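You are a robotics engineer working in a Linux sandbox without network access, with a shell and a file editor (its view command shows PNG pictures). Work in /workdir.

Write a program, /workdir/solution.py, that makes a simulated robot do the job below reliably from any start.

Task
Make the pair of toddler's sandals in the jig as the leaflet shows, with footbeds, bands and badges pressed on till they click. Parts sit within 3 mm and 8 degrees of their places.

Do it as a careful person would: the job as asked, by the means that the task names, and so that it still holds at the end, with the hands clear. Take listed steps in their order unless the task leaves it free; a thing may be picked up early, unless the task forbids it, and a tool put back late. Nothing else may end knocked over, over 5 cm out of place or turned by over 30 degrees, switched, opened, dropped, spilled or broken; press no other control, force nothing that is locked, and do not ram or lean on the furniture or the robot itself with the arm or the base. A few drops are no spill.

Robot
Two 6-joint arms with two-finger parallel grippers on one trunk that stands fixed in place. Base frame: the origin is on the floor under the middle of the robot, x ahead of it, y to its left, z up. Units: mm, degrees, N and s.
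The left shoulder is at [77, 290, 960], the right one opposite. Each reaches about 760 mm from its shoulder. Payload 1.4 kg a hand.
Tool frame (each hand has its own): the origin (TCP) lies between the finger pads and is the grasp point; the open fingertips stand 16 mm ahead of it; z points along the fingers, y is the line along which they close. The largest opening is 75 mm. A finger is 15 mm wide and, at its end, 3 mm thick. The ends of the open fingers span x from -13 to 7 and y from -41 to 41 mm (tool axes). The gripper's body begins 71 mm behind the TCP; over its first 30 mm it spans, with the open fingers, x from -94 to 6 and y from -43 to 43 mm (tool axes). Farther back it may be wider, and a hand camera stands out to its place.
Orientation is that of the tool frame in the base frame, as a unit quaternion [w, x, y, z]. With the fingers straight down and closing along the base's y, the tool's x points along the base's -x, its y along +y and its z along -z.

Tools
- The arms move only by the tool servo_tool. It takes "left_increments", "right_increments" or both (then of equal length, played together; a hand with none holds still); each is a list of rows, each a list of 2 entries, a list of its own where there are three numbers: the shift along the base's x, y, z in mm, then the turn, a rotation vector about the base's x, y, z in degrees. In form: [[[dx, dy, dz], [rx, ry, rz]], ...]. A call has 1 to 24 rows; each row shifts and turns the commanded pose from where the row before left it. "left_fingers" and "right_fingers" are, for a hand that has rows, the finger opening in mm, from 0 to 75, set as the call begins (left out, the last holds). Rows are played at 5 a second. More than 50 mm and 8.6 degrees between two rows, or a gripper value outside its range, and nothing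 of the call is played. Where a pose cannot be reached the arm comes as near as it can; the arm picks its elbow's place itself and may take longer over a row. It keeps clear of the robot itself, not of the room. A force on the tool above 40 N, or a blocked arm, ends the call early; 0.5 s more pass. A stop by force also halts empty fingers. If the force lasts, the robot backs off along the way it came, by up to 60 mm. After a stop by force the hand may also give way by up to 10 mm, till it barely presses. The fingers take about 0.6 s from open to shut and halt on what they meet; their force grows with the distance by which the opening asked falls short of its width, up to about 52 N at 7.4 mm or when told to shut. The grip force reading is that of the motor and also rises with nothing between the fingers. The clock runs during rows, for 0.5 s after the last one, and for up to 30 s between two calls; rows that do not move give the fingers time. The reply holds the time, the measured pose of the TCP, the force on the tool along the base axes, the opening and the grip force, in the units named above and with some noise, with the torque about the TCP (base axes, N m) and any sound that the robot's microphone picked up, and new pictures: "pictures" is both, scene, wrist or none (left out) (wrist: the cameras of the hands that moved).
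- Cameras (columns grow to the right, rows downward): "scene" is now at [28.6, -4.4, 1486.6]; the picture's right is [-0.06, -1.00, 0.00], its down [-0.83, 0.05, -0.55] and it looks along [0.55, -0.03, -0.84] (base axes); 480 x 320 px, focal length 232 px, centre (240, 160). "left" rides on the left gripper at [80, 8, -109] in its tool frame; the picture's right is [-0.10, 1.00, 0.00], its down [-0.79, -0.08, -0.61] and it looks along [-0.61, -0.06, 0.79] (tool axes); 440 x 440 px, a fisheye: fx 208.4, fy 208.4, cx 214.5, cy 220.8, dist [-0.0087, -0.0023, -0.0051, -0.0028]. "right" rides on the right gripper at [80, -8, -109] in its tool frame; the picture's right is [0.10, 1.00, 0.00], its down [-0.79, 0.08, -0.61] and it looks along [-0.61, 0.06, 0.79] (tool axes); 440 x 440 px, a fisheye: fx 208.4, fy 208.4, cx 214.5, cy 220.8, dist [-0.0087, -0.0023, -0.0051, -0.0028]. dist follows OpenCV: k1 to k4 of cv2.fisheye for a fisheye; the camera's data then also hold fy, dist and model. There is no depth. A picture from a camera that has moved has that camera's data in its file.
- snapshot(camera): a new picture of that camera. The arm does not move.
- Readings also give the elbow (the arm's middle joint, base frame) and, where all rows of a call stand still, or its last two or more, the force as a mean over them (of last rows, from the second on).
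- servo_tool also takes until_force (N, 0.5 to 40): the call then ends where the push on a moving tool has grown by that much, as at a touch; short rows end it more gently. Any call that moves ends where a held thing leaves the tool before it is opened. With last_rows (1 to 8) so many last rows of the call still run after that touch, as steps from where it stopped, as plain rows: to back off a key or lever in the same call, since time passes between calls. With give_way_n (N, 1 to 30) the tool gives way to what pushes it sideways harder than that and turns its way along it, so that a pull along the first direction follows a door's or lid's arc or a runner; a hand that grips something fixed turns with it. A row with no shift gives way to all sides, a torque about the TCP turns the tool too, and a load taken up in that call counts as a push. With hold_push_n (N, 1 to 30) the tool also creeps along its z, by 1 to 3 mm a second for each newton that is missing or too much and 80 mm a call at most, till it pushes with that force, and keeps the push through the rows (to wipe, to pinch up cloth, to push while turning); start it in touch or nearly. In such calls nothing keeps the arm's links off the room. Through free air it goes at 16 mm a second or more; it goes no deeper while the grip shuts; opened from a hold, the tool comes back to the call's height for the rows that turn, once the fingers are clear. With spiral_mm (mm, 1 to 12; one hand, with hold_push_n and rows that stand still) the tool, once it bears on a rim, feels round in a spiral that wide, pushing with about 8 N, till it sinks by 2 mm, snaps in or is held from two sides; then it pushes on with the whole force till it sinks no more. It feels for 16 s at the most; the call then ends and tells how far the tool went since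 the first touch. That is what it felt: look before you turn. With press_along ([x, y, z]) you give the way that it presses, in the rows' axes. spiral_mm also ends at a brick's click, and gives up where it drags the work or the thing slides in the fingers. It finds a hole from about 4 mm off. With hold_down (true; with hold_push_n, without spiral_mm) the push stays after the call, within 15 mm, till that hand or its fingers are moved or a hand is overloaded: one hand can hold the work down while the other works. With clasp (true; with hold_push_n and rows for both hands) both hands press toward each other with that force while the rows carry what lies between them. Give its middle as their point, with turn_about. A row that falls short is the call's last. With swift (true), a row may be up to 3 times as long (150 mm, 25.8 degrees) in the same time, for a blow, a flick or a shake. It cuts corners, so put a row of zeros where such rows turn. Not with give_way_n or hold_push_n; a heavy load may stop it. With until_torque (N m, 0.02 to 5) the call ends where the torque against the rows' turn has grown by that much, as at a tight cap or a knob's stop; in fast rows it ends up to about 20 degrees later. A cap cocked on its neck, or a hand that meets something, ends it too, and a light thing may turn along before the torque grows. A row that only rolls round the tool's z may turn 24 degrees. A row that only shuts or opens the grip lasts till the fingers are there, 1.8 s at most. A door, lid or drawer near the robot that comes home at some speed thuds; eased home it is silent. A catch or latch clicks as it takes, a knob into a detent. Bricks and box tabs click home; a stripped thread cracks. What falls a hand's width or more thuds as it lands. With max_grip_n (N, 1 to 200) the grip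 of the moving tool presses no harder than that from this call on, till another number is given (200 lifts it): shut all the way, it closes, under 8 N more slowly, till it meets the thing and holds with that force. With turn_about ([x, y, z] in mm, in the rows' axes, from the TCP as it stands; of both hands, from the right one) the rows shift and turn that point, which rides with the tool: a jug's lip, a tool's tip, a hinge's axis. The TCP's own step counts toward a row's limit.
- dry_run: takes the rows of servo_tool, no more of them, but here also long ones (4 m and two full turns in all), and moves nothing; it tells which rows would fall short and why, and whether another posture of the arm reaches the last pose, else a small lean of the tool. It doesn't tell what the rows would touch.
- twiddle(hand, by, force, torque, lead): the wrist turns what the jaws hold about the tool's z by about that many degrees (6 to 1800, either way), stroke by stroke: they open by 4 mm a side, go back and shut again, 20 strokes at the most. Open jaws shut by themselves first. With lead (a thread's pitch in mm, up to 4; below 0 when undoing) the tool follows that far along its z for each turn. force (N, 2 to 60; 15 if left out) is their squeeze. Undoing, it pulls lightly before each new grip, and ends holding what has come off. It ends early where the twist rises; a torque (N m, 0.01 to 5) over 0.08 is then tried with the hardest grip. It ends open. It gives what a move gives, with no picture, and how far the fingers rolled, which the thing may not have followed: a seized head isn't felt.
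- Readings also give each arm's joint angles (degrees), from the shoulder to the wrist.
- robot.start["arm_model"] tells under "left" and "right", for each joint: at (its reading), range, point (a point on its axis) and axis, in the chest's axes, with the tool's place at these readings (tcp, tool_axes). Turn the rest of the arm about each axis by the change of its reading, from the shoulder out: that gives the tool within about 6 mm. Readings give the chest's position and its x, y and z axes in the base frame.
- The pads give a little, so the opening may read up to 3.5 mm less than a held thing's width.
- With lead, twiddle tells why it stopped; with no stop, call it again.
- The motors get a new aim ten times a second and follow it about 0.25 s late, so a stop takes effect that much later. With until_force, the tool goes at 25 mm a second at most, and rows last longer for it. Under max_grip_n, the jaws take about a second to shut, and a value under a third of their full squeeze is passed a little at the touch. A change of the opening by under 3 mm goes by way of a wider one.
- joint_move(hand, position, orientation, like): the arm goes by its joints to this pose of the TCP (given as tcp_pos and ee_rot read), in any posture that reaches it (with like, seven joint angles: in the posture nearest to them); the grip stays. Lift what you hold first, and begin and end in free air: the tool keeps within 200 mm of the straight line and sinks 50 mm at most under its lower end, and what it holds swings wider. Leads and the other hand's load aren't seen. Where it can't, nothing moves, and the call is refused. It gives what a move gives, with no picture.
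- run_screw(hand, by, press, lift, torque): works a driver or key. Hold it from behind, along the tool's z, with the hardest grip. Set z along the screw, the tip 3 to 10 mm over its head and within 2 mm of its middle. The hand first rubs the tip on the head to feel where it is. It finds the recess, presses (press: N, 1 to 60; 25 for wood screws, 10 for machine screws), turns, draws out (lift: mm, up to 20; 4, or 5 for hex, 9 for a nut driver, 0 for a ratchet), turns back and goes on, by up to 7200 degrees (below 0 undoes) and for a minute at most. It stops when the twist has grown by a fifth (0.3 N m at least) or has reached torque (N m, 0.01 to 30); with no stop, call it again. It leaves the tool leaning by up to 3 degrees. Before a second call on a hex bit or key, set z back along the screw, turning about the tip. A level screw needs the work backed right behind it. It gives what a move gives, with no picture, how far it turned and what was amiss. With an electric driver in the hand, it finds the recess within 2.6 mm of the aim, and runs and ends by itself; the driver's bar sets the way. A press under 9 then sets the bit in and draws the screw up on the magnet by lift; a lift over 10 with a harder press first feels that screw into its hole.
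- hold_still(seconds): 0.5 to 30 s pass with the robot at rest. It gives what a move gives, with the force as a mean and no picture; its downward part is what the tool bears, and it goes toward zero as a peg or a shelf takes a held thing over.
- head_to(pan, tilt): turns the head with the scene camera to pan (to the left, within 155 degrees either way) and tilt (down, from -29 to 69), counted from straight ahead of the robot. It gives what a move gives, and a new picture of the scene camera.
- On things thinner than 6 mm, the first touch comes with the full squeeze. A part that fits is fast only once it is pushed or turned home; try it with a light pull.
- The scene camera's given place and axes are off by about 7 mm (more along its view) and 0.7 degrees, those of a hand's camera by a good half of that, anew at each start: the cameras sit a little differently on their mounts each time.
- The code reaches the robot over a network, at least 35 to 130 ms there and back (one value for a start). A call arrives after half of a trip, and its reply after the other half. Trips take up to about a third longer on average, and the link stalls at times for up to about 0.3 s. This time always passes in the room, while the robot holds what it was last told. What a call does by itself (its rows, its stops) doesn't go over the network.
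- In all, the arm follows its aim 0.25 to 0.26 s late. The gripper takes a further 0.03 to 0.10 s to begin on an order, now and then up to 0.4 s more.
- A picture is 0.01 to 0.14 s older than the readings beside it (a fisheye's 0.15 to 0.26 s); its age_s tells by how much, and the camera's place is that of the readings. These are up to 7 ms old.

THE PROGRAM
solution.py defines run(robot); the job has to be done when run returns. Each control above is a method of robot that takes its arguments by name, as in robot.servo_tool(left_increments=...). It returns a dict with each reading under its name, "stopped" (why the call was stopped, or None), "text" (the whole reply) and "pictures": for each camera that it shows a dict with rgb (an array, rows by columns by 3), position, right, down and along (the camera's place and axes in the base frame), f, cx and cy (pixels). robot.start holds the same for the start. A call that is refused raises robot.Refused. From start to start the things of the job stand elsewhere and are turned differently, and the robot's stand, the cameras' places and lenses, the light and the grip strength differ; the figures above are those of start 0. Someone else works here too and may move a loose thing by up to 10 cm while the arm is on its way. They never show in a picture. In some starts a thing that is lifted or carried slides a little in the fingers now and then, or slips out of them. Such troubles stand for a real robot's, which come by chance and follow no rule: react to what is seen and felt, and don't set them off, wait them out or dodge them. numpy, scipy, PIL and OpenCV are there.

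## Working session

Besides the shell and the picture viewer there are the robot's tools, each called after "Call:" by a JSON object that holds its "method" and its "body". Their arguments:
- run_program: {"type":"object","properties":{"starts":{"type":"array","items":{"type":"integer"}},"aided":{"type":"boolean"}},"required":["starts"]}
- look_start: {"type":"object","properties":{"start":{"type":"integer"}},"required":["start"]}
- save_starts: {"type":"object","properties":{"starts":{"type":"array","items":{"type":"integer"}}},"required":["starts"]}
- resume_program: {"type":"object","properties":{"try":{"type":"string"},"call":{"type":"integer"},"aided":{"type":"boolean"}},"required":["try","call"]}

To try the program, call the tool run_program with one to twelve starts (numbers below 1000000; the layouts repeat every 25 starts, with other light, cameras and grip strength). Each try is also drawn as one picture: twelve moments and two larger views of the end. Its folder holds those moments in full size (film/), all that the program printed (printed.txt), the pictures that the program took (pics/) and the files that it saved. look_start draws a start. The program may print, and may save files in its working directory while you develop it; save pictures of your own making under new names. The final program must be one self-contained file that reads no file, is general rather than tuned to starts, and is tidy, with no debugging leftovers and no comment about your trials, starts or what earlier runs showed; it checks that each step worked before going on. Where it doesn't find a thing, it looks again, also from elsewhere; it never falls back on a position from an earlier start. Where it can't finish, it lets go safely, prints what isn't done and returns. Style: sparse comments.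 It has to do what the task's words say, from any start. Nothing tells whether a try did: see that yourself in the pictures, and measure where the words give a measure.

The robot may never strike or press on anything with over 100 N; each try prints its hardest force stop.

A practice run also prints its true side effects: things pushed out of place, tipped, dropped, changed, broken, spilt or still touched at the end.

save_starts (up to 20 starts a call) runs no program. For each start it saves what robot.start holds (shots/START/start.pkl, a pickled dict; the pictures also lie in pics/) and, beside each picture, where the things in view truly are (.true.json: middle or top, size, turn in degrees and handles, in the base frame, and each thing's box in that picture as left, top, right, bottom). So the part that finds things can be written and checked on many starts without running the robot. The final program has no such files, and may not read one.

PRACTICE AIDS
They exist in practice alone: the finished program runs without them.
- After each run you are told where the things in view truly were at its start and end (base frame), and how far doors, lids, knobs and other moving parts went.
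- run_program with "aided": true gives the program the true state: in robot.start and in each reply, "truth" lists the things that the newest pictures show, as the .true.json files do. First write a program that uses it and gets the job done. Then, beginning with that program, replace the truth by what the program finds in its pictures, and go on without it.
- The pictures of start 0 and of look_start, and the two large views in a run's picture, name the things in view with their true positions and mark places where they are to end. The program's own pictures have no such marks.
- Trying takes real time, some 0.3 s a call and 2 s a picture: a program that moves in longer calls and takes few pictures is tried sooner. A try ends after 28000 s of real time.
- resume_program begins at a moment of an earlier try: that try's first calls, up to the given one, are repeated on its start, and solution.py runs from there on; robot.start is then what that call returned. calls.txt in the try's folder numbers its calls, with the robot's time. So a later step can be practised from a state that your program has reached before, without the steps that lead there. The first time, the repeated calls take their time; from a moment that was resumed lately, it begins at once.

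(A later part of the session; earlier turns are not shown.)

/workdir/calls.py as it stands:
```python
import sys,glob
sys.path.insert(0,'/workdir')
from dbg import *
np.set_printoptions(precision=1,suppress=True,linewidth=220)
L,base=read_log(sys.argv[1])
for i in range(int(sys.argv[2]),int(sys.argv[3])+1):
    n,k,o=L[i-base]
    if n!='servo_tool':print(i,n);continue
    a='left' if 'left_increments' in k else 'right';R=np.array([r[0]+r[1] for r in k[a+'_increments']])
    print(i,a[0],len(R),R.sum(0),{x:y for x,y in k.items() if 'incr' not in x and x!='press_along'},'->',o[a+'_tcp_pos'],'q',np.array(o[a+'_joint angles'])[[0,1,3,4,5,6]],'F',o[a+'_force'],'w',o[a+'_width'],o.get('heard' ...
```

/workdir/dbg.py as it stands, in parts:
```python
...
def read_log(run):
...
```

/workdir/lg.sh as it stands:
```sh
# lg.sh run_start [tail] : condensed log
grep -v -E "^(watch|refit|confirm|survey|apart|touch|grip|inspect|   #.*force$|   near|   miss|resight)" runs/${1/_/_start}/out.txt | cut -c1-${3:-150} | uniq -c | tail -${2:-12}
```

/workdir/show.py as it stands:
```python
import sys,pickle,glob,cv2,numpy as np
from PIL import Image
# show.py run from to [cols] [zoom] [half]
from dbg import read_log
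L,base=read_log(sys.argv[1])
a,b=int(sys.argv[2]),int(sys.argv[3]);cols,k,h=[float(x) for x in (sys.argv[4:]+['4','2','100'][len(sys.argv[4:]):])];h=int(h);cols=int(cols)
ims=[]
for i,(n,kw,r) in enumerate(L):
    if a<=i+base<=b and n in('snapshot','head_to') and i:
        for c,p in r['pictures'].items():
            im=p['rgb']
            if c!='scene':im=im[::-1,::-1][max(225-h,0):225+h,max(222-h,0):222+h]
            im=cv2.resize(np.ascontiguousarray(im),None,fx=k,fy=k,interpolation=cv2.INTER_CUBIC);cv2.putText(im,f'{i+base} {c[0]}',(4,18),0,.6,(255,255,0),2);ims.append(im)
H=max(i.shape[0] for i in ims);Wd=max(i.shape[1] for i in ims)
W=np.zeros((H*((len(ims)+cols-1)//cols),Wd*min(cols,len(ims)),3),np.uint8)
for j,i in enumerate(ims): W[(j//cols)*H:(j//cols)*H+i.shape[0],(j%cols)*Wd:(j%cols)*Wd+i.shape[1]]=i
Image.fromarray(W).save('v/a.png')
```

Call:
{"method": "run_program", "body": {"starts": [176,182,186,188,193,196,187,190,191,189,192,199], "aided": true}}

```text
start 176: the program ran to its end; ended at 774 s after 458 calls; force stops 0; side effects: none; picture: runs/027_start176/film.png
truly, at the start (base frame, mm): left sandal sole middle [513.0, 429.0, 752.0], turned 102.0 degrees; heel cushion middle [443.0, 563.0, 748.0], turned 20.0 degrees; light module middle [679.0, 683.0, 748.0], turned 120.0 degrees; right sandal sole middle [504.0, 45.0, 752.0], turned -90.0 degrees; heel cushion middle [389.0, -223.0, 748.0], turned 87.0 degrees; squeaker middle [588.0, 118.0, 748.0], turned -4.0 degrees; light module middle [361.0, 35.0, 748.0], turned -86.0 degrees; left sandal footbed middle [600.0, 555.0, 747.0], turned -86.0 degrees; orange low sandal band middle [315.0, 561.0, 763.0], turned 150.0 degrees; teal high sandal band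 middle [293.0, 390.0, 769.0], turned -54.0 degrees; yellow star badge middle [315.0, 219.0, 759.0], turned -90.0 degrees; right sandal footbed middle [408.0, -87.0, 747.0], turned -102.0 degrees; teal low sandal band middle [325.0, 116.0, 763.0], turned -51.0 degrees; orange high sandal band middle [650.0, -54.0, 769.0], turned -56.0 degrees; purple flower badge middle [315.0, 280.0, 759.0], turned -90.0 degrees; sealer handle middle [330.0, -300.0, 751.0], turned -90.0 degrees
truly, at the end (base frame, mm): left sandal sole middle [492.0, 312.0, 764.0], turned -90.0 degrees; right sandal sole middle [492.0, 188.0, 764.0], turned -90.0 degrees; left sandal footbed middle [492.0, 312.0, 777.0], turned -90.0 degrees; orange low sandal band middle [527.0, 312.0, 796.0], turned 90.0 degrees; teal high sandal band middle [483.0, 312.0, 802.0], turned -90.0 degrees; yellow star badge middle [483.0, 311.0, 832.0], turned -90.0 degrees; right sandal footbed middle [492.0, 188.0, 777.0], turned -90.0 degrees; teal low sandal band middle [527.0, 188.0, 796.0], turned -90.0 degrees; orange high sandal band middle [483.0, 188.0, 802.0], turned 91.0 degrees; purple flower badge middle [483.0, 188.0, 832.0], turned -90.0 degrees; spare sealer arm middle [300.0, -662.0, 776.0], turned -90.0 degrees; timer module middle [327.0, -400.0, 757.0], turned -90.0 degrees; insulating bar middle [390.0, -660.0, 765.0], turned -90.0 degrees; sealer handle middle [330.0, -300.0, 751.0], turned -90.0 degrees; glass cloth cover middle [490.0, -395.0, 749.0], turned 0.0 degrees; clamp strip middle [490.0, -325.0, 753.0], turned 0.0 degrees

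start 182: the program ran to its end; ended at 866 s after 494 calls; force stops 0; side effects: none; picture: runs/027_start182/film.png
truly, at the start (base frame, mm): left sandal sole middle [206.0, 135.0, 752.0], turned 8.0 degrees; heel cushion middle [255.0, 284.0, 748.0], turned -93.0 degrees; squeaker middle [416.0, 252.0, 748.0], turned -61.0 degrees; light module middle [344.0, 71.0, 748.0], turned -38.0 degrees; right sandal sole middle [345.0, -291.0, 752.0], turned 97.0 degrees; heel cushion middle [489.0, -499.0, 748.0], turned -88.0 degrees; squeaker middle [584.0, -437.0, 748.0], turned -9.0 degrees; light module middle [533.0, -353.0, 748.0], turned -83.0 degrees; left sandal footbed middle [388.0, 155.0, 747.0], turned 98.0 degrees; orange low sandal band middle [537.0, -57.0, 763.0], turned 83.0 degrees; teal high sandal band middle [240.0, 355.0, 769.0], turned 124.0 degrees; yellow star badge middle [215.0, -131.0, 759.0], turned -90.0 degrees; right sandal footbed middle [342.0, -428.0, 747.0], turned -84.0 degrees; teal low sandal band middle [223.0, -542.0, 763.0], turned 139.0 degrees; orange high sandal band middle [203.0, -267.0, 769.0], turned -59.0 degrees; purple flower badge middle [215.0, -70.0, 759.0], turned -90.0 degrees
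truly, at the end (base frame, mm): left sandal sole middle [391.0, -38.0, 764.0], turned -90.0 degrees; right sandal sole middle [392.0, -162.0, 764.0], turned -90.0 degrees; left sandal footbed middle [391.0, -38.0, 777.0], turned -90.0 degrees; orange low sandal band middle [425.0, -38.0, 796.0], turned 90.0 degrees; teal high sandal band middle [381.0, -38.0, 802.0], turned 90.0 degrees; right sandal footbed middle [392.0, -162.0, 777.0], turned -90.0 degrees; teal low sandal band middle [427.0, -162.0, 796.0], turned -90.0 degrees; orange high sandal band middle [383.0, -162.0, 802.0], turned -90.0 degrees; purple flower badge middle [383.0, -162.0, 832.0], turned -90.0 degrees; sealer handle middle [230.0, -650.0, 751.0], turned -90.0 degrees; clamp strip middle [390.0, -627.0, 753.0], turned 0.0 degrees; timer module middle [227.0, -750.0, 757.0], turned -90.0 degrees; clamp strip middle [390.0, -675.0, 753.0], turned 0.0 degrees; glass cloth cover middle [390.0, -745.0, 749.0], turned 0.0 degrees

start 186: the program ran to its end; ended at 1020 s after 563 calls; force stops 0; side effects: none; picture: runs/027_start186/film.png
truly, at the start (base frame, mm): left sandal sole middle [577.0, 197.0, 752.0], turned 88.0 degrees; heel cushion middle [348.0, 77.0, 748.0], turned 175.0 degrees; squeaker middle [489.0, 404.0, 748.0], turned -141.0 degrees; light module middle [560.0, 447.0, 748.0], turned -83.0 degrees; right sandal sole middle [432.0, -189.0, 752.0], turned 103.0 degrees; heel cushion middle [417.0, -465.0, 748.0], turned -42.0 degrees; squeaker middle [553.0, -392.0, 748.0], turned -96.0 degrees; light module middle [731.0, -330.0, 748.0], turned 90.0 degrees; left sandal footbed middle [515.0, 315.0, 747.0], turned -88.0 degrees; orange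 low sandal band middle [349.0, 383.0, 763.0], turned -159.0 degrees; teal high sandal band middle [418.0, 201.0, 769.0], turned -67.0 degrees; yellow star badge middle [365.0, -31.0, 759.0], turned -90.0 degrees; right sandal footbed middle [533.0, -304.0, 747.0], turned -91.0 degrees; teal low sandal band middle [326.0, -329.0, 763.0], turned 81.0 degrees; orange high sandal band middle [718.0, -391.0, 769.0], turned -156.0 degrees; purple flower badge middle [365.0, 30.0, 759.0], turned -90.0 degrees
truly, at the end (base frame, mm): left sandal sole middle [541.0, 62.0, 764.0], turned -90.0 degrees; right sandal sole middle [541.0, -62.0, 764.0], turned -90.0 degrees; left sandal footbed middle [541.0, 62.0, 777.0], turned -89.0 degrees; orange low sandal band middle [575.0, 63.0, 796.0], turned 90.0 degrees; teal high sandal band middle [531.0, 62.0, 802.0], turned -89.0 degrees; yellow star badge middle [531.0, 61.0, 832.0], turned -90.0 degrees; right sandal footbed middle [541.0, -62.0, 777.0], turned -90.0 degrees; teal low sandal band middle [575.0, -62.0, 796.0], turned 90.0 degrees; orange high sandal band middle [531.0, -62.0, 802.0], turned 90.0 degrees; purple flower badge middle [531.0, -62.0, 832.0], turned -90.0 degrees; sealer handle middle [380.0, -550.0, 751.0], turned -90.0 degrees; timer module middle [377.0, -650.0, 757.0], turned -90.0 degrees; clamp strip middle [540.0, -527.0, 753.0], turned 0.0 degrees; clamp strip middle [540.0, -575.0, 753.0], turned 0.0 degrees; glass cloth cover middle [540.0, -645.0, 749.0], turned 0.0 degrees

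start 188: the program ran to its end; ended at 787 s after 455 calls; force stops 0; side effects: none; picture: runs/027_start188/film.png
truly, at the start (base frame, mm): left sandal sole middle [571.0, 123.0, 752.0], turned 84.0 degrees; heel cushion middle [407.0, 327.0, 748.0], turned 106.0 degrees; squeaker middle [425.0, 405.0, 748.0], turned -37.0 degrees; light module middle [302.0, 322.0, 748.0], turned -80.0 degrees; right sandal sole middle [560.0, -213.0, 752.0], turned -85.0 degrees; heel cushion middle [418.0, -411.0, 748.0], turned -23.0 degrees; squeaker middle [478.0, -407.0, 748.0], turned 33.0 degrees; light module middle [366.0, -414.0, 748.0], turned 32.0 degrees; left sandal footbed middle [574.0, 266.0, 747.0], turned -73.0 degrees; orange low sandal band middle [523.0, 375.0, 763.0], turned 164.0 degrees; teal high sandal band middle [275.0, 390.0, 769.0], turned -96.0 degrees; yellow star badge middle [315.0, -81.0, 759.0], turned -90.0 degrees; right sandal footbed middle [539.0, -325.0, 747.0], turned -84.0 degrees; teal low sandal band middle [301.0, -223.0, 763.0], turned -4.0 degrees; orange high sandal band middle [381.0, -334.0, 769.0], turned 66.0 degrees; purple flower badge middle [315.0, -20.0, 759.0], turned -90.0 degrees
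truly, at the end (base frame, mm): left sandal sole middle [492.0, 11.0, 764.0], turned -90.0 degrees; right sandal sole middle [491.0, -111.0, 764.0], turned -90.0 degrees; left sandal footbed middle [492.0, 11.0, 777.0], turned -90.0 degrees; orange low sandal band middle [527.0, 11.0, 796.0], turned 89.0 degrees; teal high sandal band middle [483.0, 11.0, 802.0], turned 90.0 degrees; yellow star badge middle [483.0, 10.0, 832.0], turned -91.0 degrees; right sandal footbed middle [491.0, -111.0, 777.0], turned -90.0 degrees; teal low sandal band middle [526.0, -111.0, 796.0], turned -90.0 degrees; orange high sandal band middle [482.0, -111.0, 802.0], turned 90.0 degrees; purple flower badge middle [482.0, -111.0, 832.0], turned -90.0 degrees; sealer handle middle [330.0, -600.0, 751.0], turned -90.0 degrees; timer module middle [327.0, -700.0, 757.0], turned -90.0 degrees; clamp strip middle [490.0, -577.0, 753.0], turned 0.0 degrees; clamp strip middle [490.0, -625.0, 753.0], turned 0.0 degrees; glass cloth cover middle [490.0, -695.0, 749.0], turned 0.0 degrees

start 193: the program ran to its end; ended at 538 s after 286 calls; force stops 0; side effects: none; picture: runs/027_start193/film.png
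truly, at the start (base frame, mm): left sandal sole middle [467.0, 67.0, 752.0], turned 100.0 degrees; heel cushion middle [658.0, 145.0, 748.0], turned -65.0 degrees; squeaker middle [332.0, 111.0, 748.0], turned 70.0 degrees; light module middle [633.0, 342.0, 748.0], turned -71.0 degrees; right sandal sole middle [481.0, -310.0, 752.0], turned 92.0 degrees; heel cushion middle [466.0, -430.0, 748.0], turned 0.0 degrees; squeaker middle [350.0, -447.0, 748.0], turned 83.0 degrees; light module middle [318.0, -366.0, 748.0], turned 29.0 degrees; left sandal footbed middle [470.0, 249.0, 747.0], turned -75.0 degrees; orange low sandal band middle [347.0, 381.0, 763.0], turned -177.0 degrees; teal high sandal band middle [295.0, 260.0, 769.0], turned 99.0 degrees; yellow star badge middle [265.0, -131.0, 759.0], turned -90.0 degrees; right sandal footbed middle [646.0, -444.0, 747.0], turned 76.0 degrees; teal low sandal band middle [289.0, -230.0, 763.0], turned 58.0 degrees; orange high sandal band middle [237.0, -350.0, 769.0], turned -12.0 degrees; purple flower badge middle [265.0, -70.0, 759.0], turned -90.0 degrees
truly, at the end (base frame, mm): left sandal sole middle [442.0, -39.0, 764.0], turned -90.0 degrees; heel cushion middle [388.0, -39.0, 774.0], turned -90.0 degrees; squeaker middle [432.0, -39.0, 771.0], turned 57.0 degrees; light module middle [478.0, -39.0, 771.0], turned -90.0 degrees; right sandal sole middle [442.0, -162.0, 764.0], turned -91.0 degrees; heel cushion middle [466.0, -430.0, 748.0], turned 0.0 degrees; squeaker middle [350.0, -447.0, 748.0], turned 83.0 degrees; light module middle [318.0, -366.0, 748.0], turned 29.0 degrees; left sandal footbed middle [470.0, 249.0, 747.0], turned -75.0 degrees; orange low sandal band middle [347.0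, 381.0, 763.0], turned -177.0 degrees; teal high sandal band middle [295.0, 260.0, 769.0], turned 99.0 degrees; yellow star badge middle [265.0, -131.0, 759.0], turned -90.0 degrees; right sandal footbed middle [646.0, -444.0, 747.0], turned 76.0 degrees; teal low sandal band middle [289.0, -230.0, 763.0], turned 58.0 degrees; orange high sandal band middle [237.0, -350.0, 769.0], turned -12.0 degrees; purple flower badge middle [265.0, -70.0, 759.0], turned -90.0 degrees

start 196: the program ran to its end; ended at 822 s after 444 calls; force stops 0; side effects: none; picture: runs/027_start196/film.png
truly, at the start (base frame, mm): left sandal sole middle [521.0, 233.0, 752.0], turned -92.0 degrees; squeaker middle [590.0, 430.0, 748.0], turned 5.0 degrees; light module middle [358.0, 312.0, 748.0], turned 113.0 degrees; right sandal sole middle [514.0, -124.0, 752.0], turned 67.0 degrees; heel cushion middle [554.0, -436.0, 748.0], turned 78.0 degrees; squeaker middle [298.0, -87.0, 748.0], turned -119.0 degrees; light module middle [309.0, -241.0, 748.0], turned 54.0 degrees; left sandal footbed middle [474.0, 394.0, 747.0], turned -163.0 degrees; orange low sandal band middle [332.0, 143.0, 763.0], turned 66.0 degrees; teal high sandal band middle [313.0, 478.0, 769.0], turned 160.0 degrees; yellow star badge middle [315.0, 19.0, 759.0], turned -90.0 degrees; right sandal footbed middle [507.0, -280.0, 747.0], turned -88.0 degrees; teal low sandal band middle [346.0, -318.0, 763.0], turned 27.0 degrees; orange high sandal band middle [742.0, -185.0, 769.0], turned 55.0 degrees; purple flower badge middle [315.0, 80.0, 759.0], turned -90.0 degrees
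truly, at the end (base frame, mm): left sandal sole middle [492.0, 111.0, 764.0], turned -90.0 degrees; right sandal sole middle [492.0, -11.0, 764.0], turned -90.0 degrees; left sandal footbed middle [492.0, 111.0, 777.0], turned -90.0 degrees; orange low sandal band middle [527.0, 112.0, 796.0], turned 90.0 degrees; teal high sandal band middle [483.0, 111.0, 802.0], turned 90.0 degrees; yellow star badge middle [483.0, 110.0, 832.0], turned -90.0 degrees; right sandal footbed middle [492.0, -11.0, 777.0], turned -90.0 degrees; teal low sandal band middle [526.0, -11.0, 796.0], turned 90.0 degrees; orange high sandal band middle [482.0, -11.0, 802.0], turned -90.0 degrees; purple flower badge middle [482.0, -11.0, 832.0], turned -88.0 degrees; sealer handle middle [330.0, -500.0, 751.0], turned -90.0 degrees; timer module middle [327.0, -600.0, 757.0], turned -90.0 degrees; clamp strip middle [490.0, -525.0, 753.0], turned 0.0 degrees; clamp strip middle [490.0, -477.0, 753.0], turned 0.0 degrees; glass cloth cover middle [490.0, -595.0, 749.0], turned 0.0 degrees; spare sealer arm middle [300.0, -862.0, 776.0], turned -90.0 degrees

start 187: the program ran to its end; ended at 875 s after 475 calls; force stops 0; side effects: none; picture: runs/027_start187/film.png
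truly, at the start (base frame, mm): left sandal sole middle [515.0, 138.0, 752.0], turned -92.0 degrees; heel cushion middle [646.0, 335.0, 748.0], turned 46.0 degrees; squeaker middle [317.0, 369.0, 748.0], turned 131.0 degrees; light module middle [654.0, 282.0, 748.0], turned -42.0 degrees; right sandal sole middle [468.0, -253.0, 752.0], turned 86.0 degrees; heel cushion middle [588.0, -478.0, 748.0], turned 38.0 degrees; squeaker middle [562.0, -433.0, 748.0], turned -156.0 degrees; light module middle [606.0, -283.0, 748.0], turned 29.0 degrees; left sandal footbed middle [464.0, 284.0, 747.0], turned -95.0 degrees; orange low sandal band middle [300.0, 248.0, 763.0], turned -128.0 degrees; teal high sandal band middle [536.0, 384.0, 769.0], turned 108.0 degrees; yellow star badge middle [315.0, -81.0, 759.0], turned -90.0 degrees; right sandal footbed middle [511.0, -353.0, 747.0], turned -90.0 degrees; teal low sandal band middle [314.0, -200.0, 763.0], turned 48.0 degrees; orange high sandal band middle [307.0, -357.0, 769.0], turned -35.0 degrees; purple flower badge middle [315.0, -20.0, 759.0], turned -90.0 degrees
truly, at the end (base frame, mm): left sandal sole middle [492.0, 11.0, 764.0], turned -90.0 degrees; right sandal sole middle [491.0, -112.0, 764.0], turned -90.0 degrees; left sandal footbed middle [492.0, 11.0, 777.0], turned -90.0 degrees; orange low sandal band middle [526.0, 11.0, 796.0], turned -90.0 degrees; teal high sandal band middle [482.0, 11.0, 802.0], turned 90.0 degrees; yellow star badge middle [482.0, 10.0, 832.0], turned -91.0 degrees; right sandal footbed middle [491.0, -112.0, 777.0], turned -90.0 degrees; teal low sandal band middle [525.0, -112.0, 796.0], turned 90.0 degrees; orange high sandal band middle [481.0, -112.0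, 802.0], turned -90.0 degrees; purple flower badge middle [481.0, -112.0, 832.0], turned -90.0 degrees; sealer handle middle [330.0, -600.0, 751.0], turned -90.0 degrees; timer module middle [327.0, -700.0, 757.0], turned -90.0 degrees; clamp strip middle [490.0, -577.0, 753.0], turned 0.0 degrees; clamp strip middle [490.0, -625.0, 753.0], turned 0.0 degrees; glass cloth cover middle [490.0, -695.0, 749.0], turned 0.0 degrees

start 190: the program ran to its end; ended at 713 s after 420 calls; force stops 0; side effects: none; picture: runs/027_start190/film.png
truly, at the start (base frame, mm): left sandal sole middle [362.0, 263.0, 752.0], turned -175.0 degrees; heel cushion middle [516.0, 386.0, 748.0], turned 33.0 degrees; squeaker middle [646.0, 102.0, 748.0], turned -52.0 degrees; light module middle [536.0, 183.0, 748.0], turned -16.0 degrees; right sandal sole middle [444.0, -251.0, 752.0], turned -86.0 degrees; heel cushion middle [408.0, -473.0, 748.0], turned -129.0 degrees; squeaker middle [323.0, -178.0, 748.0], turned -162.0 degrees; light module middle [588.0, -244.0, 748.0], turned -117.0 degrees; left sandal footbed middle [523.0, 265.0, 747.0], turned -91.0 degrees; orange low sandal band middle [458.0, 100.0, 763.0], turned -37.0 degrees; teal high sandal band middle [273.0, 137.0, 769.0], turned -70.0 degrees; yellow star badge middle [315.0, -81.0, 759.0], turned -90.0 degrees; right sandal footbed middle [511.0, -353.0, 747.0], turned -90.0 degrees; teal low sandal band middle [302.0, -351.0, 763.0], turned 76.0 degrees; orange high sandal band middle [584.0, -455.0, 769.0], turned 18.0 degrees; purple flower badge middle [315.0, -20.0, 759.0], turned -90.0 degrees
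truly, at the end (base frame, mm): left sandal sole middle [492.0, 11.0, 764.0], turned -90.0 degrees; right sandal sole middle [491.0, -112.0, 764.0], turned -90.0 degrees; left sandal footbed middle [492.0, 11.0, 777.0], turned -89.0 degrees; orange low sandal band middle [527.0, 12.0, 796.0], turned -90.0 degrees; teal high sandal band middle [483.0, 11.0, 802.0], turned -90.0 degrees; yellow star badge middle [483.0, 10.0, 832.0], turned -90.0 degrees; right sandal footbed middle [491.0, -112.0, 777.0], turned -90.0 degrees; teal low sandal band middle [526.0, -112.0, 796.0], turned 89.0 degrees; orange high sandal band middle [482.0, -112.0, 802.0], turned 89.0 degrees; purple flower badge middle [482.0, -112.0, 832.0], turned -93.0 degrees; sealer handle middle [330.0, -600.0, 751.0], turned -90.0 degrees; timer module middle [327.0, -700.0, 757.0], turned -90.0 degrees; clamp strip middle [490.0, -577.0, 753.0], turned 0.0 degrees; clamp strip middle [490.0, -625.0, 753.0], turned 0.0 degrees; glass cloth cover middle [490.0, -695.0, 749.0], turned 0.0 degrees

start 191: the program ran to its end; ended at 2792 s after 1411 calls; force stops 3, the hardest at 43 N; side effects: none; picture: runs/027_start191/film.png
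truly, at the start (base frame, mm): left sandal sole middle [231.0, 72.0, 752.0], turned 179.0 degrees; heel cushion middle [257.0, 284.0, 748.0], turned -3.0 degrees; squeaker middle [305.0, 33.0, 748.0], turned -76.0 degrees; right sandal sole middle [458.0, -286.0, 752.0], turned -88.0 degrees; heel cushion middle [554.0, -534.0, 748.0], turned -64.0 degrees; squeaker middle [329.0, -426.0, 748.0], turned -21.0 degrees; light module middle [312.0, -259.0, 748.0], turned 4.0 degrees; left sandal footbed middle [502.0, 197.0, 747.0], turned -98.0 degrees; orange low sandal band middle [524.0, 83.0, 763.0], turned 41.0 degrees; teal high sandal band middle [291.0, 218.0, 769.0], turned 8.0 degrees; yellow star badge middle [265.0, -131.0, 759.0], turned -90.0 degrees; right sandal footbed middle [493.0, -443.0, 747.0], turned -87.0 degrees; teal low sandal band middle [357.0, -534.0, 763.0], turned -79.0 degrees; orange high sandal band middle [254.0, -234.0, 769.0], turned 66.0 degrees; purple flower badge middle [265.0, -70.0, 759.0], turned -90.0 degrees; leaflet middle [683.0, -100.0, 873.0], turned -93.0 degrees
truly, at the end (base frame, mm): left sandal sole middle [449.0, -166.0, 769.0], turned -92.0 degrees; heel cushion middle [407.0, -44.0, 773.0], turned 13.0 degrees; squeaker middle [453.0, -39.0, 776.0], turned -4.0 degrees; light module middle [499.0, -33.0, 778.0], turned 97.0 degrees; right sandal sole middle [463.0, -36.0, 770.0], turned -83.0 degrees; heel cushion middle [393.0, -164.0, 773.0], turned -8.0 degrees; squeaker middle [439.0, -166.0, 775.0], turned 36.0 degrees; light module middle [485.0, -168.0, 777.0], turned 88.0 degrees; left sandal footbed middle [407.0, -100.0, 774.0], turned -78.0 degrees; orange low sandal band middle [571.0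, 71.0, 754.0], turned 88.0 degrees; teal high sandal band middle [291.0, 218.0, 769.0], turned 8.0 degrees; yellow star badge middle [265.0, -131.0, 759.0], turned -90.0 degrees; right sandal footbed middle [382.0, 98.0, 747.0], turned -89.0 degrees; teal low sandal band middle [357.0, -534.0, 763.0], turned -79.0 degrees; orange high sandal band middle [254.0, -234.0, 769.0], turned 66.0 degrees; purple flower badge middle [265.0, -70.0, 759.0], turned -90.0 degrees

start 189: the program ran to its end; ended at 765 s after 436 calls; force stops 0; side effects: none; picture: runs/027_start189/film.png
truly, at the start (base frame, mm): left sandal sole middle [505.0, 72.0, 752.0], turned 109.0 degrees; heel cushion middle [454.0, 385.0, 748.0], turned 173.0 degrees; squeaker middle [600.0, 164.0, 748.0], turned 16.0 degrees; light module middle [264.0, 7.0, 748.0], turned -155.0 degrees; right sandal sole middle [493.0, -298.0, 752.0], turned 95.0 degrees; heel cushion middle [344.0, -415.0, 748.0], turned 113.0 degrees; squeaker middle [236.0, -294.0, 748.0], turned 115.0 degrees; light module middle [357.0, -300.0, 748.0], turned -87.0 degrees; left sandal footbed middle [432.0, 235.0, 747.0], turned -73.0 degrees; orange low sandal band middle [297.0, 163.0, 763.0], turned -71.0 degrees; teal high sandal band middle [273.0, 268.0, 769.0], turned -108.0 degrees; yellow star badge middle [265.0, -131.0, 759.0], turned -90.0 degrees; right sandal footbed middle [522.0, -412.0, 747.0], turned -89.0 degrees; teal low sandal band middle [258.0, -446.0, 763.0], turned 47.0 degrees; orange high sandal band middle [487.0, -524.0, 769.0], turned 74.0 degrees; purple flower badge middle [265.0, -70.0, 759.0], turned -90.0 degrees
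truly, at the end (base frame, mm): left sandal sole middle [441.0, -38.0, 764.0], turned -91.0 degrees; right sandal sole middle [442.0, -161.0, 764.0], turned -90.0 degrees; left sandal footbed middle [441.0, -38.0, 777.0], turned -90.0 degrees; orange low sandal band middle [475.0, -38.0, 796.0], turned -90.0 degrees; teal high sandal band middle [431.0, -38.0, 802.0], turned -90.0 degrees; yellow star badge middle [431.0, -39.0, 832.0], turned -91.0 degrees; right sandal footbed middle [442.0, -161.0, 777.0], turned -90.0 degrees; teal low sandal band middle [476.0, -161.0, 796.0], turned 90.0 degrees; orange high sandal band middle [432.0, -161.0, 802.0], turned 90.0 degrees; purple flower badge middle [432.0, -161.0, 832.0], turned -90.0 degrees; sealer handle middle [280.0, -650.0, 751.0], turned -90.0 degrees; timer module middle [277.0, -750.0, 757.0], turned -90.0 degrees; clamp strip middle [440.0, -627.0, 753.0], turned 0.0 degrees; clamp strip middle [440.0, -675.0, 753.0], turned 0.0 degrees; glass cloth cover middle [440.0, -745.0, 749.0], turned 0.0 degrees

start 192: the program ran to its end; ended at 748 s after 407 calls; force stops 0; side effects: none; picture: runs/027_start192/film.png
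truly, at the start (base frame, mm): left sandal sole middle [459.0, 198.0, 752.0], turned 94.0 degrees; heel cushion middle [311.0, 355.0, 748.0], turned -1.0 degrees; squeaker middle [308.0, 450.0, 748.0], turned 80.0 degrees; light module middle [583.0, 452.0, 748.0], turned 88.0 degrees; right sandal sole middle [465.0, -201.0, 752.0], turned 83.0 degrees; heel cushion middle [469.0, -444.0, 748.0], turned 145.0 degrees; squeaker middle [307.0, -364.0, 748.0], turned 129.0 degrees; light module middle [602.0, -328.0, 748.0], turned 70.0 degrees; left sandal footbed middle [512.0, 324.0, 747.0], turned -105.0 degrees; orange low sandal band middle [288.0, 130.0, 763.0], turned -118.0 degrees; teal high sandal band middle [247.0, 263.0, 769.0], turned -84.0 degrees; yellow star badge middle [265.0, -31.0, 759.0], turned -90.0 degrees; right sandal footbed middle [450.0, -311.0, 747.0], turned -92.0 degrees; teal low sandal band middle [366.0, -457.0, 763.0], turned -96.0 degrees; orange high sandal band middle [657.0, -417.0, 769.0], turned 55.0 degrees; purple flower badge middle [265.0, 30.0, 759.0], turned -90.0 degrees
truly, at the end (base frame, mm): left sandal sole middle [441.0, 61.0, 764.0], turned -90.0 degrees; right sandal sole middle [442.0, -62.0, 764.0], turned -90.0 degrees; left sandal footbed middle [441.0, 61.0, 777.0], turned -89.0 degrees; orange low sandal band middle [475.0, 62.0, 796.0], turned -89.0 degrees; teal high sandal band middle [431.0, 61.0, 802.0], turned -89.0 degrees; yellow star badge middle [431.0, 60.0, 832.0], turned -90.0 degrees; right sandal footbed middle [442.0, -62.0, 777.0], turned -90.0 degrees; teal low sandal band middle [477.0, -62.0, 796.0], turned -90.0 degrees; orange high sandal band middle [433.0, -62.0, 802.0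], turned 90.0 degrees; purple flower badge middle [433.0, -62.0, 832.0], turned -88.0 degrees; sealer handle middle [280.0, -550.0, 751.0], turned -90.0 degrees; timer module middle [277.0, -650.0, 757.0], turned -90.0 degrees; clamp strip middle [440.0, -527.0, 753.0], turned 0.0 degrees; clamp strip middle [440.0, -575.0, 753.0], turned 0.0 degrees; glass cloth cover middle [440.0, -645.0, 749.0], turned 0.0 degrees

start 199: the program ran to its end; ended at 1462 s after 838 calls; force stops 0; side effects: none; picture: runs/027_start199/film.png
truly, at the start (base frame, mm): left sandal sole middle [555.0, 141.0, 752.0], turned -81.0 degrees; squeaker middle [486.0, 229.0, 748.0], turned -3.0 degrees; light module middle [449.0, 389.0, 748.0], turned -120.0 degrees; right sandal sole middle [621.0, -214.0, 752.0], turned 102.0 degrees; heel cushion middle [453.0, -452.0, 748.0], turned -1.0 degrees; squeaker middle [400.0, -330.0, 748.0], turned -119.0 degrees; light module middle [388.0, -475.0, 748.0], turned 144.0 degrees; left sandal footbed middle [606.0, 288.0, 747.0], turned -72.0 degrees; orange low sandal band middle [401.0, 197.0, 763.0], turned 111.0 degrees; teal high sandal band middle [574.0, 427.0, 769.0], turned -142.0 degrees; yellow star badge middle [415.0, -81.0, 759.0], turned -90.0 degrees; right sandal footbed middle [598.0, -417.0, 747.0], turned -164.0 degrees; teal low sandal band middle [407.0, -201.0, 763.0], turned -146.0 degrees; orange high sandal band middle [736.0, -431.0, 769.0], turned -44.0 degrees; purple flower badge middle [415.0, -20.0, 759.0], turned -90.0 degrees
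truly, at the end (base frame, mm): left sandal sole middle [592.0, 12.0, 764.0], turned -89.0 degrees; right sandal sole middle [592.0, -112.0, 764.0], turned -90.0 degrees; left sandal footbed middle [592.0, 12.0, 777.0], turned -89.0 degrees; orange low sandal band middle [626.0, 12.0, 796.0], turned 91.0 degrees; teal high sandal band middle [590.0, 11.0, 806.0], turned 91.0 degrees; yellow star badge middle [415.0, -81.0, 759.0], turned -90.0 degrees; right sandal footbed middle [592.0, -112.0, 777.0], turned -90.0 degrees; teal low sandal band middle [627.0, -112.0, 796.0], turned -89.0 degrees; orange high sandal band middle [736.0, -431.0, 769.0], turned -44.0 degrees; purple flower badge middle [415.0, -20.0, 759.0], turned -90.0 degrees; sealer handle middle [430.0, -600.0, 751.0], turned -90.0 degrees; timer module middle [427.0, -700.0, 757.0], turned -90.0 degrees
```

```bash
cd /workdir; for s in 182 193 199; do echo "--- $s"; bash lg.sh 027_$s 16 170; done; echo --- 191;  bash lg.sh 027_191 400 140 | head -24
```

```text
--- 182
      1 plan left high band left 12 60 5 False
      1 == checkpoint 396 right high band
      1 plan right high band right -24 60 2.5 (array([ 447.29, -289.3 ,  740.  ]), np.float64(40.0))
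      1 plan right high band right 12 60 5 False
      1 == checkpoint 434 left star badge
      1 plan left star badge right 4 20.25 5 False
      1 the left star badge is not where it was
      1 plan left star badge left 4 20.25 5 False
      1 the left star badge is not where it was
      1 plan left star badge right -5 20.25 5 False
      1 == checkpoint 466 right flower badge
      1 plan right flower badge right 4 22.0 5 False
      1 the right flower badge is not where it was
      1 plan right flower badge right -5 22.0 5 False
      1 == checkpoint 492 end
      1 ended 02:09:59 cpu 86.592420354
--- 193
      2 the left heel cushion is not where it was
      1 plan left heel cushion left 12 25.4 5 False
      1 the left heel cushion is not where it was
      1 plan left heel cushion right 12 25.4 5 False
      1 the left heel cushion is not where it was
      1 plan left heel cushion right 12 25.4 5 False
      1 the left heel cushion is not where it was
      1 plan left heel cushion left 20 25.4 5 False
      2 the left heel cushion is not where it was
      1 plan left heel cushion right 20 25.4 5 False
      1 the left heel cushion is not where it was
      1 plan left heel cushion right 20 25.4 5 False
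      1 the left heel cushion is not where it was
      1 GAVE UP that step keeps failing
      1 == checkpoint 283 end
      1 ended 02:05:03 cpu 82.485318391
--- 199
      1 the left high band is not where it was
      1 plan left high band left 49 28 5 (array([422.83, 141.56, 740.  ]), np.float64(20.0))
      1 the left high band is not where it was
      1 plan left high band left 61 28 5 (array([422.83, 141.56, 740.  ]), np.float64(20.0))
      2 the left high band is not where it was
      1 plan left high band left 67 28 5 (array([402.49, 121.92, 740.  ]), np.float64(20.0))
      1 the left high band is not where it was
      1 plan left high band left 61 28 5 (array([422.83, 141.56, 740.  ]), np.float64(20.0))
      2 the left high band is not where it was
      1 plan left high band left 61 28 5 (array([422.83, 141.56, 740.  ]), np.float64(20.0))
      2 the left high band is not where it was
      1 plan left high band left 55 28 5 (array([402.49, 121.92, 740.  ]), np.float64(20.0))
      1 the left high band is not where it was
      1 GAVE UP that step keeps failing
      1 == checkpoint 836 end
      1 ended 02:17:19 cpu 100.74184128
--- 191
      1 began 01:55:26 /workdir/runs/027_start191
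      1 == checkpoint 48 left sole
      1 drag left sole right [ 86.21 -54.52   0.  ] [303.24  27.81 739.99] -54.94 [ 59.6   30.39 117.58  16.06  71.83 -42.12]
      1 that is the right sole
      1 plan left sole right 12 64.5 5 False
      1    # 82 the right tool went since the first touch: [0.0, 0.5, 0.2]
      1 == checkpoint 105 right sole
      1 drag right sole right [ 75.87 -68.17   0.  ] [273.52  30.2  740.02] 115.15 [ 55.45  35.4  109.76  29.19  81.6   41.47]
      1 dragged [-0.4  0.2 -0.6] 757.85
      1 plan right sole left 40 64.5 5 False
      1 the right sole is not where it was
      1 plan right sole right 20 64.5 5 (array([ 265.66, -391.25,  740.  ]), np.float64(-100.0))
      1 the right sole needs another grasp
      1 plan right sole left 40 64.5 5 False
      1    # 159 the left tool went since the first touch: [-0.4, -0.5, -2.1]
      1 the right sole cannot be put in as it is held
      1 gone left squeaker
      1 plan right sole left 40 64.5 5 False
      1    # 210 the left tool went since the first touch: [-0.1, 0.0, -1.4]
      1    # 235 the left tool went since the first touch: [-0.2, 0.4, -1.7]
      1 the right sole cannot be put in as it is held
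      1 plan right sole left 45 64.5 5 False
      1 the fingers missed the right sole
      1 plan right sole left 45 64.5 5 False
```

```bash
cd /workdir; sed -n 1,48p runs/027_start191/out.txt | grep -v "^watch\|survey.*\(band\|badge\|module\|squeak\|cushion\)" | cut -c1-190 | head -30; grep -h "^apart" runs/02[57]*/out.txt | sed 's/np.float64//g' | python3 -c "
import sys,re,collections
D=collections.defaultdict(list)
for l in sys.stdin:
    n=l.split('[')[0].split()[-1];v=eval(l[l.index('['):]);t=[s for a,s in v if a];f=[s for a,s in v if not a]
    if t and f:D[n].append(round(max(t)-max(f),3))
for n in D:print(n,len(D[n]),sorted(D[n])[:14],sorted(D[n])[len(D[n])//2])
"; python3 show.py 027_191 48 62 3 1.3 220
```

```text
began 01:55:26 /workdir/runs/027_start191
survey left footbed 0.98 [527.11 207.55 740.  ] -9.0
survey right footbed 0.97 [ 504.6  -432.98  740.  ] 0.0
survey left sole 0.96 [246.57  81.25 740.  ] -92.0
survey right sole 0.95 [ 473.44 -274.12  740.  ] 1.0
== checkpoint 48 left sole
apart left sole [(True, np.float64(0.977)), (False, np.float64(0.915))]
confirm left sole 1.0 [245.96  87.94 748.99] tint 0.68618447
drag left sole right [ 86.21 -54.52   0.  ] [303.24  27.81 739.99] -54.94 [ 59.6   30.39 117.58  16.06  71.83 -42.12]
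apart left sole [(True, np.float64(0.688)), (False, np.float64(0.765))]
that is the right sole
plan left sole right 12 64.5 5 False
apart left sole [(True, np.float64(0.824)), (False, np.float64(0.844))]
confirm left sole 0.86 [ 465.37 -275.04  748.98] tint 0.632131
confirm left sole 0.98 [ 465.44 -275.01  748.97] tint 0.45475453
grip 64.5 64.5 [ 0.12  0.6   0.18  0.01 -0.4   0.07]
refit left sole 0.98 None [-0.22 -0.19  0.23  0.09  0.26 -0.49]
refit left sole 0.96 None [-0.23 -0.19  0.23  0.09  0.25 -0.49]
   near [-0.07  0.15  7.71 -0.11 -0.18 -0.32]
   # 69 stopped in row 5 (right hand): force
   # 70 stopped in row 6 (right hand): force
   # 71 stopped in row 6 (right hand): force
   miss [ 0.83  0.65  4.36 -0.01 -0.28 -0.12] 4.75 [1.7 1.8 3.4] 0
refit left sole 1.0 (0, 0) [-0.18 -0.19  0.36  0.02 -2.65 -0.49]
   near [ 0.78  0.28  8.2   0.04 -0.3  -0.25]
   # 75 stopped in row 7 (right hand): force
   # 76 stopped in row 6 (right hand): force
   miss [-0.04  0.59  4.29  0.03  0.05  0.09] 4.38 [2.5 1.7 1.6] 0
refit left sole 0.98 (0, 0) [-0.32 -0.21  0.82  0.27 -5.68 -0.43]
   near [-0.02 -0.33  7.89 -0.03  0.18 -0.08]
sole 48 [-0.077, -0.02, -0.008, 0.006, 0.007, 0.007, 0.011, 0.012, 0.012, 0.013, 0.014, 0.014, 0.014, 0.015] 0.026
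footbed 45 [-0.09, -0.059, -0.039, -0.038, -0.034, -0.034, -0.029, -0.023, -0.014, -0.014, -0.002, 0.0, 0.006, 0.016] 0.023
band 60 [-0.064, -0.046, -0.035, -0.031, -0.03, -0.028, -0.028, -0.019, -0.019, -0.014, -0.011, -0.011, -0.011, -0.008] 0.11
```

View /workdir/v/a.png

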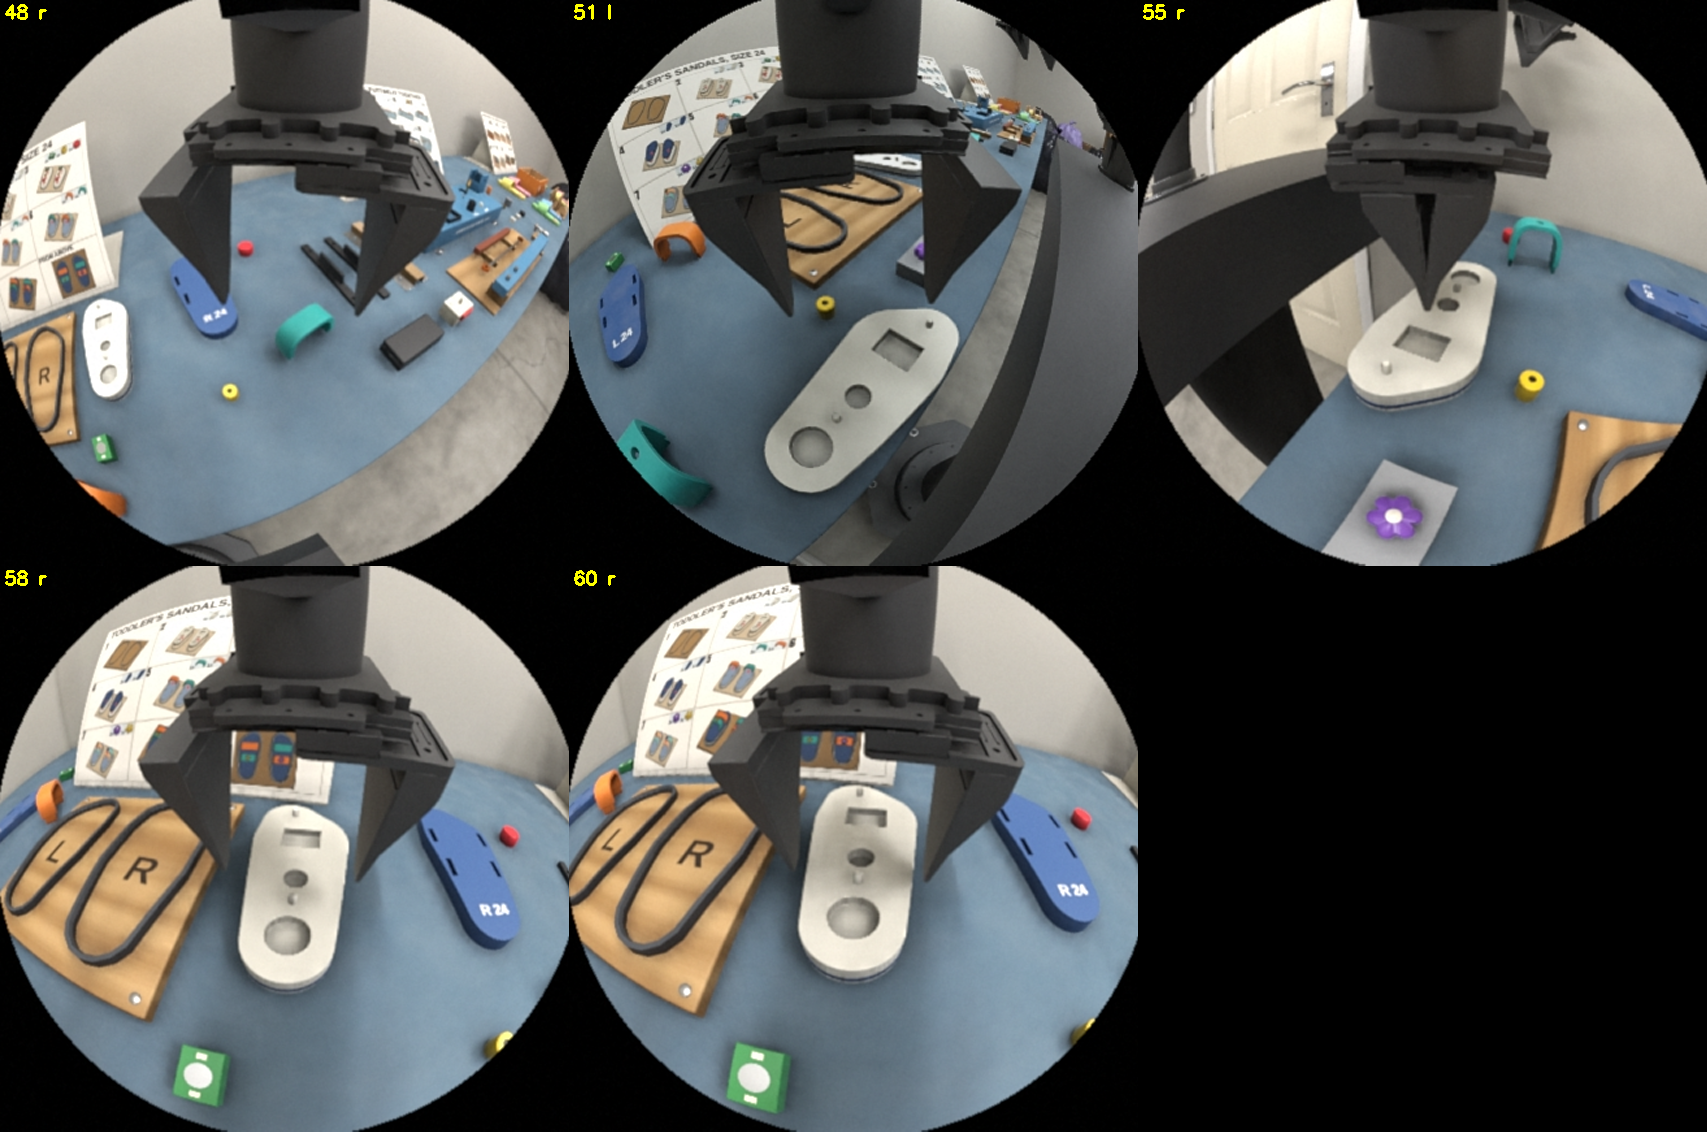

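```bash
cd /workdir; grep -B1 "^that is the" runs/02[1-7]*/out.txt | sed 's/np.float64//g' | cut -c6-150 | grep -v "^$" | head -40; grep -h "^survey" runs/02[57]*/out.txt | awk '{k=$3; if($3=="low"||$3=="high"||$3=="light"||$3=="heel"||$3=="star"||$3=="flower"){s=$5}else{s=$4}; a[k]=a[k]" "s} END{for(k in a)print k,a[k]}' | python3 -c "
import sys
for l in sys.stdin:
    w=l.split();print(w[0],sorted(map(float,w[1:]))[:12])"; echo; grep -n -B14 -m1 "is not" runs/027_start193/out.txt | cut -c1-170
```

```text
025_start174/out.txt-apart left low band [(True, (0.846)), (False, (0.874))]
025_start174/out.txt:that is the right high band
027_start191/out.txt-apart left sole [(True, (0.688)), (False, (0.765))]
027_start191/out.txt:that is the right sole
027_start191/out.txt-apart left footbed [(True, (0.726)), (False, (0.785))]
027_start191/out.txt:that is the right footbed
027_start199/out.txt-apart left low band [(True, (0.832)), (False, (0.896))]
027_start199/out.txt:that is the right high band
light [0.88, 0.89, 0.89, 0.89, 0.89, 0.89, 0.9, 0.9, 0.9, 0.91, 0.91, 0.91]
star [0.95, 0.98, 0.99, 1.01, 1.02, 1.03, 1.03, 1.03, 1.04, 1.05, 1.06, 1.07]
flower [0.87, 0.89, 0.9, 0.9, 0.9, 0.9, 0.9, 0.91, 0.91, 0.91, 0.91, 0.92]
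footbed [0.92, 0.93, 0.94, 0.94, 0.94, 0.94, 0.94, 0.94, 0.94, 0.94, 0.95, 0.95]
high [0.48, 0.49, 0.5, 0.53, 0.53, 0.53, 0.54, 0.55, 0.55, 0.56, 0.57, 0.69]
low [0.78, 0.79, 0.81, 0.82, 0.84, 0.84, 0.84, 0.84, 0.85, 0.85, 0.85, 0.85]
squeaker [0.67, 0.72, 0.76, 0.78, 0.78, 0.82, 0.82, 0.82, 0.82, 0.83, 0.83, 0.84]
heel [0.85, 0.87, 0.91, 0.91, 0.92, 0.92, 0.93, 0.93, 0.93, 0.93, 0.93, 0.93]
sole [0.9, 0.9, 0.9, 0.92, 0.92, 0.92, 0.92, 0.93, 0.93, 0.93, 0.93, 0.93]

124-watch {'jig': 0.92, 'rim': None, 'left sole': 1.0, 'right sole': 0.99} [ 0.21  0.02 -0.62 -0.12 -0.07 -0.03]
125-   near [ 0.11 -0.21 10.69  0.08 -0.01  0.11]
126-   # 184 stopped in row 6 (left hand): force
127-   # 185 stopped in row 4 (left hand): force
128-   miss [ 0.02 -0.01  6.12  0.09  0.1   0.14] 6.15 [-1.1  0.5  2.2] 0
129-   near [ 0.03 -0.31  9.06 -0.01 -0.13 -0.09]
130-   # 188 stopped in row 4 (left hand): force
131-   # 189 stopped in row 5 (left hand): force
132-   # 190 stopped in row 5 (left hand): force
133-the left heel cushion slipped out
134-resight left heel cushion [(np.float64(0.85), np.float64(1.15), array([396.72, -63.79, 740.  ]))]
135-confirm left heel cushion 0 [396.72 -63.79 748.  ] tint 0.0
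136-resight left heel cushion [(np.float64(0.74), np.float64(2.86), array([386.17, -62.92, 740.  ]))]
137-confirm left heel cushion 0 [386.17 -62.92 748.  ] tint 0.0
138:the left heel cushion is not where it was
```

```bash
cd /workdir; sed -n 108,124p runs/027_start193/out.txt | cut -c1-150 | grep -v ^watch; python3 calls.py 027_193 183 192; python3 - <<'E'
from dbg import *
L,b=read_log('027_193')
for i in range(170,200):
    t=[t for t in L[i][2].get('truth',[]) if 'cushion' in t['name'] and t['centre'][1]>-300]
    if t and L[i][0]=='snapshot':print(i,t[0]['centre'],t[0]['tilt'])
E
python3 show.py 027_193 172 197 4 3 70
```

```text
   miss [-0.38 -0.13  1.74 -0.06  0.03 -0.15] 1.75 [-0.7 -0.4  4. ] 0
refit left squeaker 0.96 None [-0.17 -0.83  0.25  0.03 -0.    0.  ]
inspect left squeaker 0.96 0.93 [-0.15 -0.87  0.26  0.03 -0.    0.01]
== checkpoint 167 left heel cushion
plan left heel cushion left 34 25.4 5 False
confirm left heel cushion 0.99 [652.76 138.94 747.99] tint 0.9991078
   # 171 stopped in row 2 (left hand): force
   # 172 stopped in row 18 (left hand): force
   # 173 stopped in row 4 (left hand): force
touch -0.46
confirm left heel cushion 0.98 [653.03 138.6  747.97] tint 0.9540596
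grip 22.6 25.4 [-1.77  0.32 -4.85  0.23  0.64 -0.22]
refit left heel cushion 0.88 None [-0.88 -0.08 -0.44 -0.01 -0.68 -0.01]
refit left heel cushion 0.97 None [-0.88 -0.08 -0.44 -0.01 -0.68 -0.01]
183 l 3 [ 1.4  1.1 -1.8  0.   0.1  0.2] {} -> [380.3, -37.7, 804.6] q [ 46.5  33.5 107.5   4.9  91.1   4. ] F [-2.3, 1.9, 0.1] w 22.4  
184 l 20 [  0.    0.  -28.7   0.    0.    0. ] {'until_force': 6} -> [380.7, -37.3, 800.6] q [ 46.5  34.  107.7   4.1  91.1   4. ] F [0.8, -0.7, 2.4] w 22.3  stopped in row 6 (
185 l 17 [  0.    0.  -24.7   0.    0.    0. ] {'until_force': 9} -> [380.6, -37.2, 800.0] q [ 46.5  34.1 107.7   4.1  91.1   4. ] F [-1.1, 0.5, 2.2] w 22.3  stopped in row 4 (
186 l 3 [-0.   0.1  3.9 -0.1 -0.1 -0.1] {} -> [380.4, -36.3, 801.3] q [ 46.4  33.7 107.8   4.2  91.    3.8] F [1.3, -2.1, -1.6] w 22.3  
187 l 3 [-0.7 -1.4  1.9 -0.1 -0.1 -0.1] {} -> [379.8, -38.1, 802.9] q [ 46.6  33.6 107.8   4.3  91.    3.8] F [0.6, 0.1, -1.6] w 22.3  
188 l 19 [  0.    0.  -27.1   0.    0.    0. ] {'until_force': 6} -> [381.8, -36.7, 803.2] q [ 46.6  33.6 107.6   4.5  91.8   3.5] F [-1.5, 1.8, 0.1] w 0.0  stopped in row 4 (
189 l 19 [  0.    0.  -27.4   0.    0.    0. ] {'until_force': 9} -> [380.8, -38.6, 801.4] q [ 46.6  33.8 107.8   3.7  91.3   3.9] F [-0.2, 2.5, 4.5] w 0.0  stopped in row 5 (
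190 l 18 [  0.    0.  -25.6   0.    0.    0. ] {'until_force': 9} -> [381.1, -38.8, 801.1] q [ 46.7  34.  107.7   3.7  91.4   3.9] F [-1.9, 2.6, 4.2] w 0.0  stopped in row 5 (
191 l 4 [ 0.  0. 30.  0.  0.  0.] {} -> [381.4, -39.1, 827.6] q [ 46.7  30.7 105.8   9.   91.3   3.8] F [0.2, 0.5, -1.7] w 0.0  
192 l 6 [-17.   21.5 112.5  13.   12.8  -3.4] {'left_fingers': 75.0} -> [363.8, -17.5, 942.4] q [45.8 32.  71.4 59.8 88.8  0.4] F [-2.0, 1.8, -0.8] w 75.0  
174 [658.0, 145.0, 748.0] 0
180 [389.0, -40.0, 802.0] 4
182 [387.0, -40.0, 782.0] 5
193 [388.0, -40.0, 774.0] 19
195 [388.0, -40.0, 774.0] 19
198 [388.0, -40.0, 774.0] 19
```

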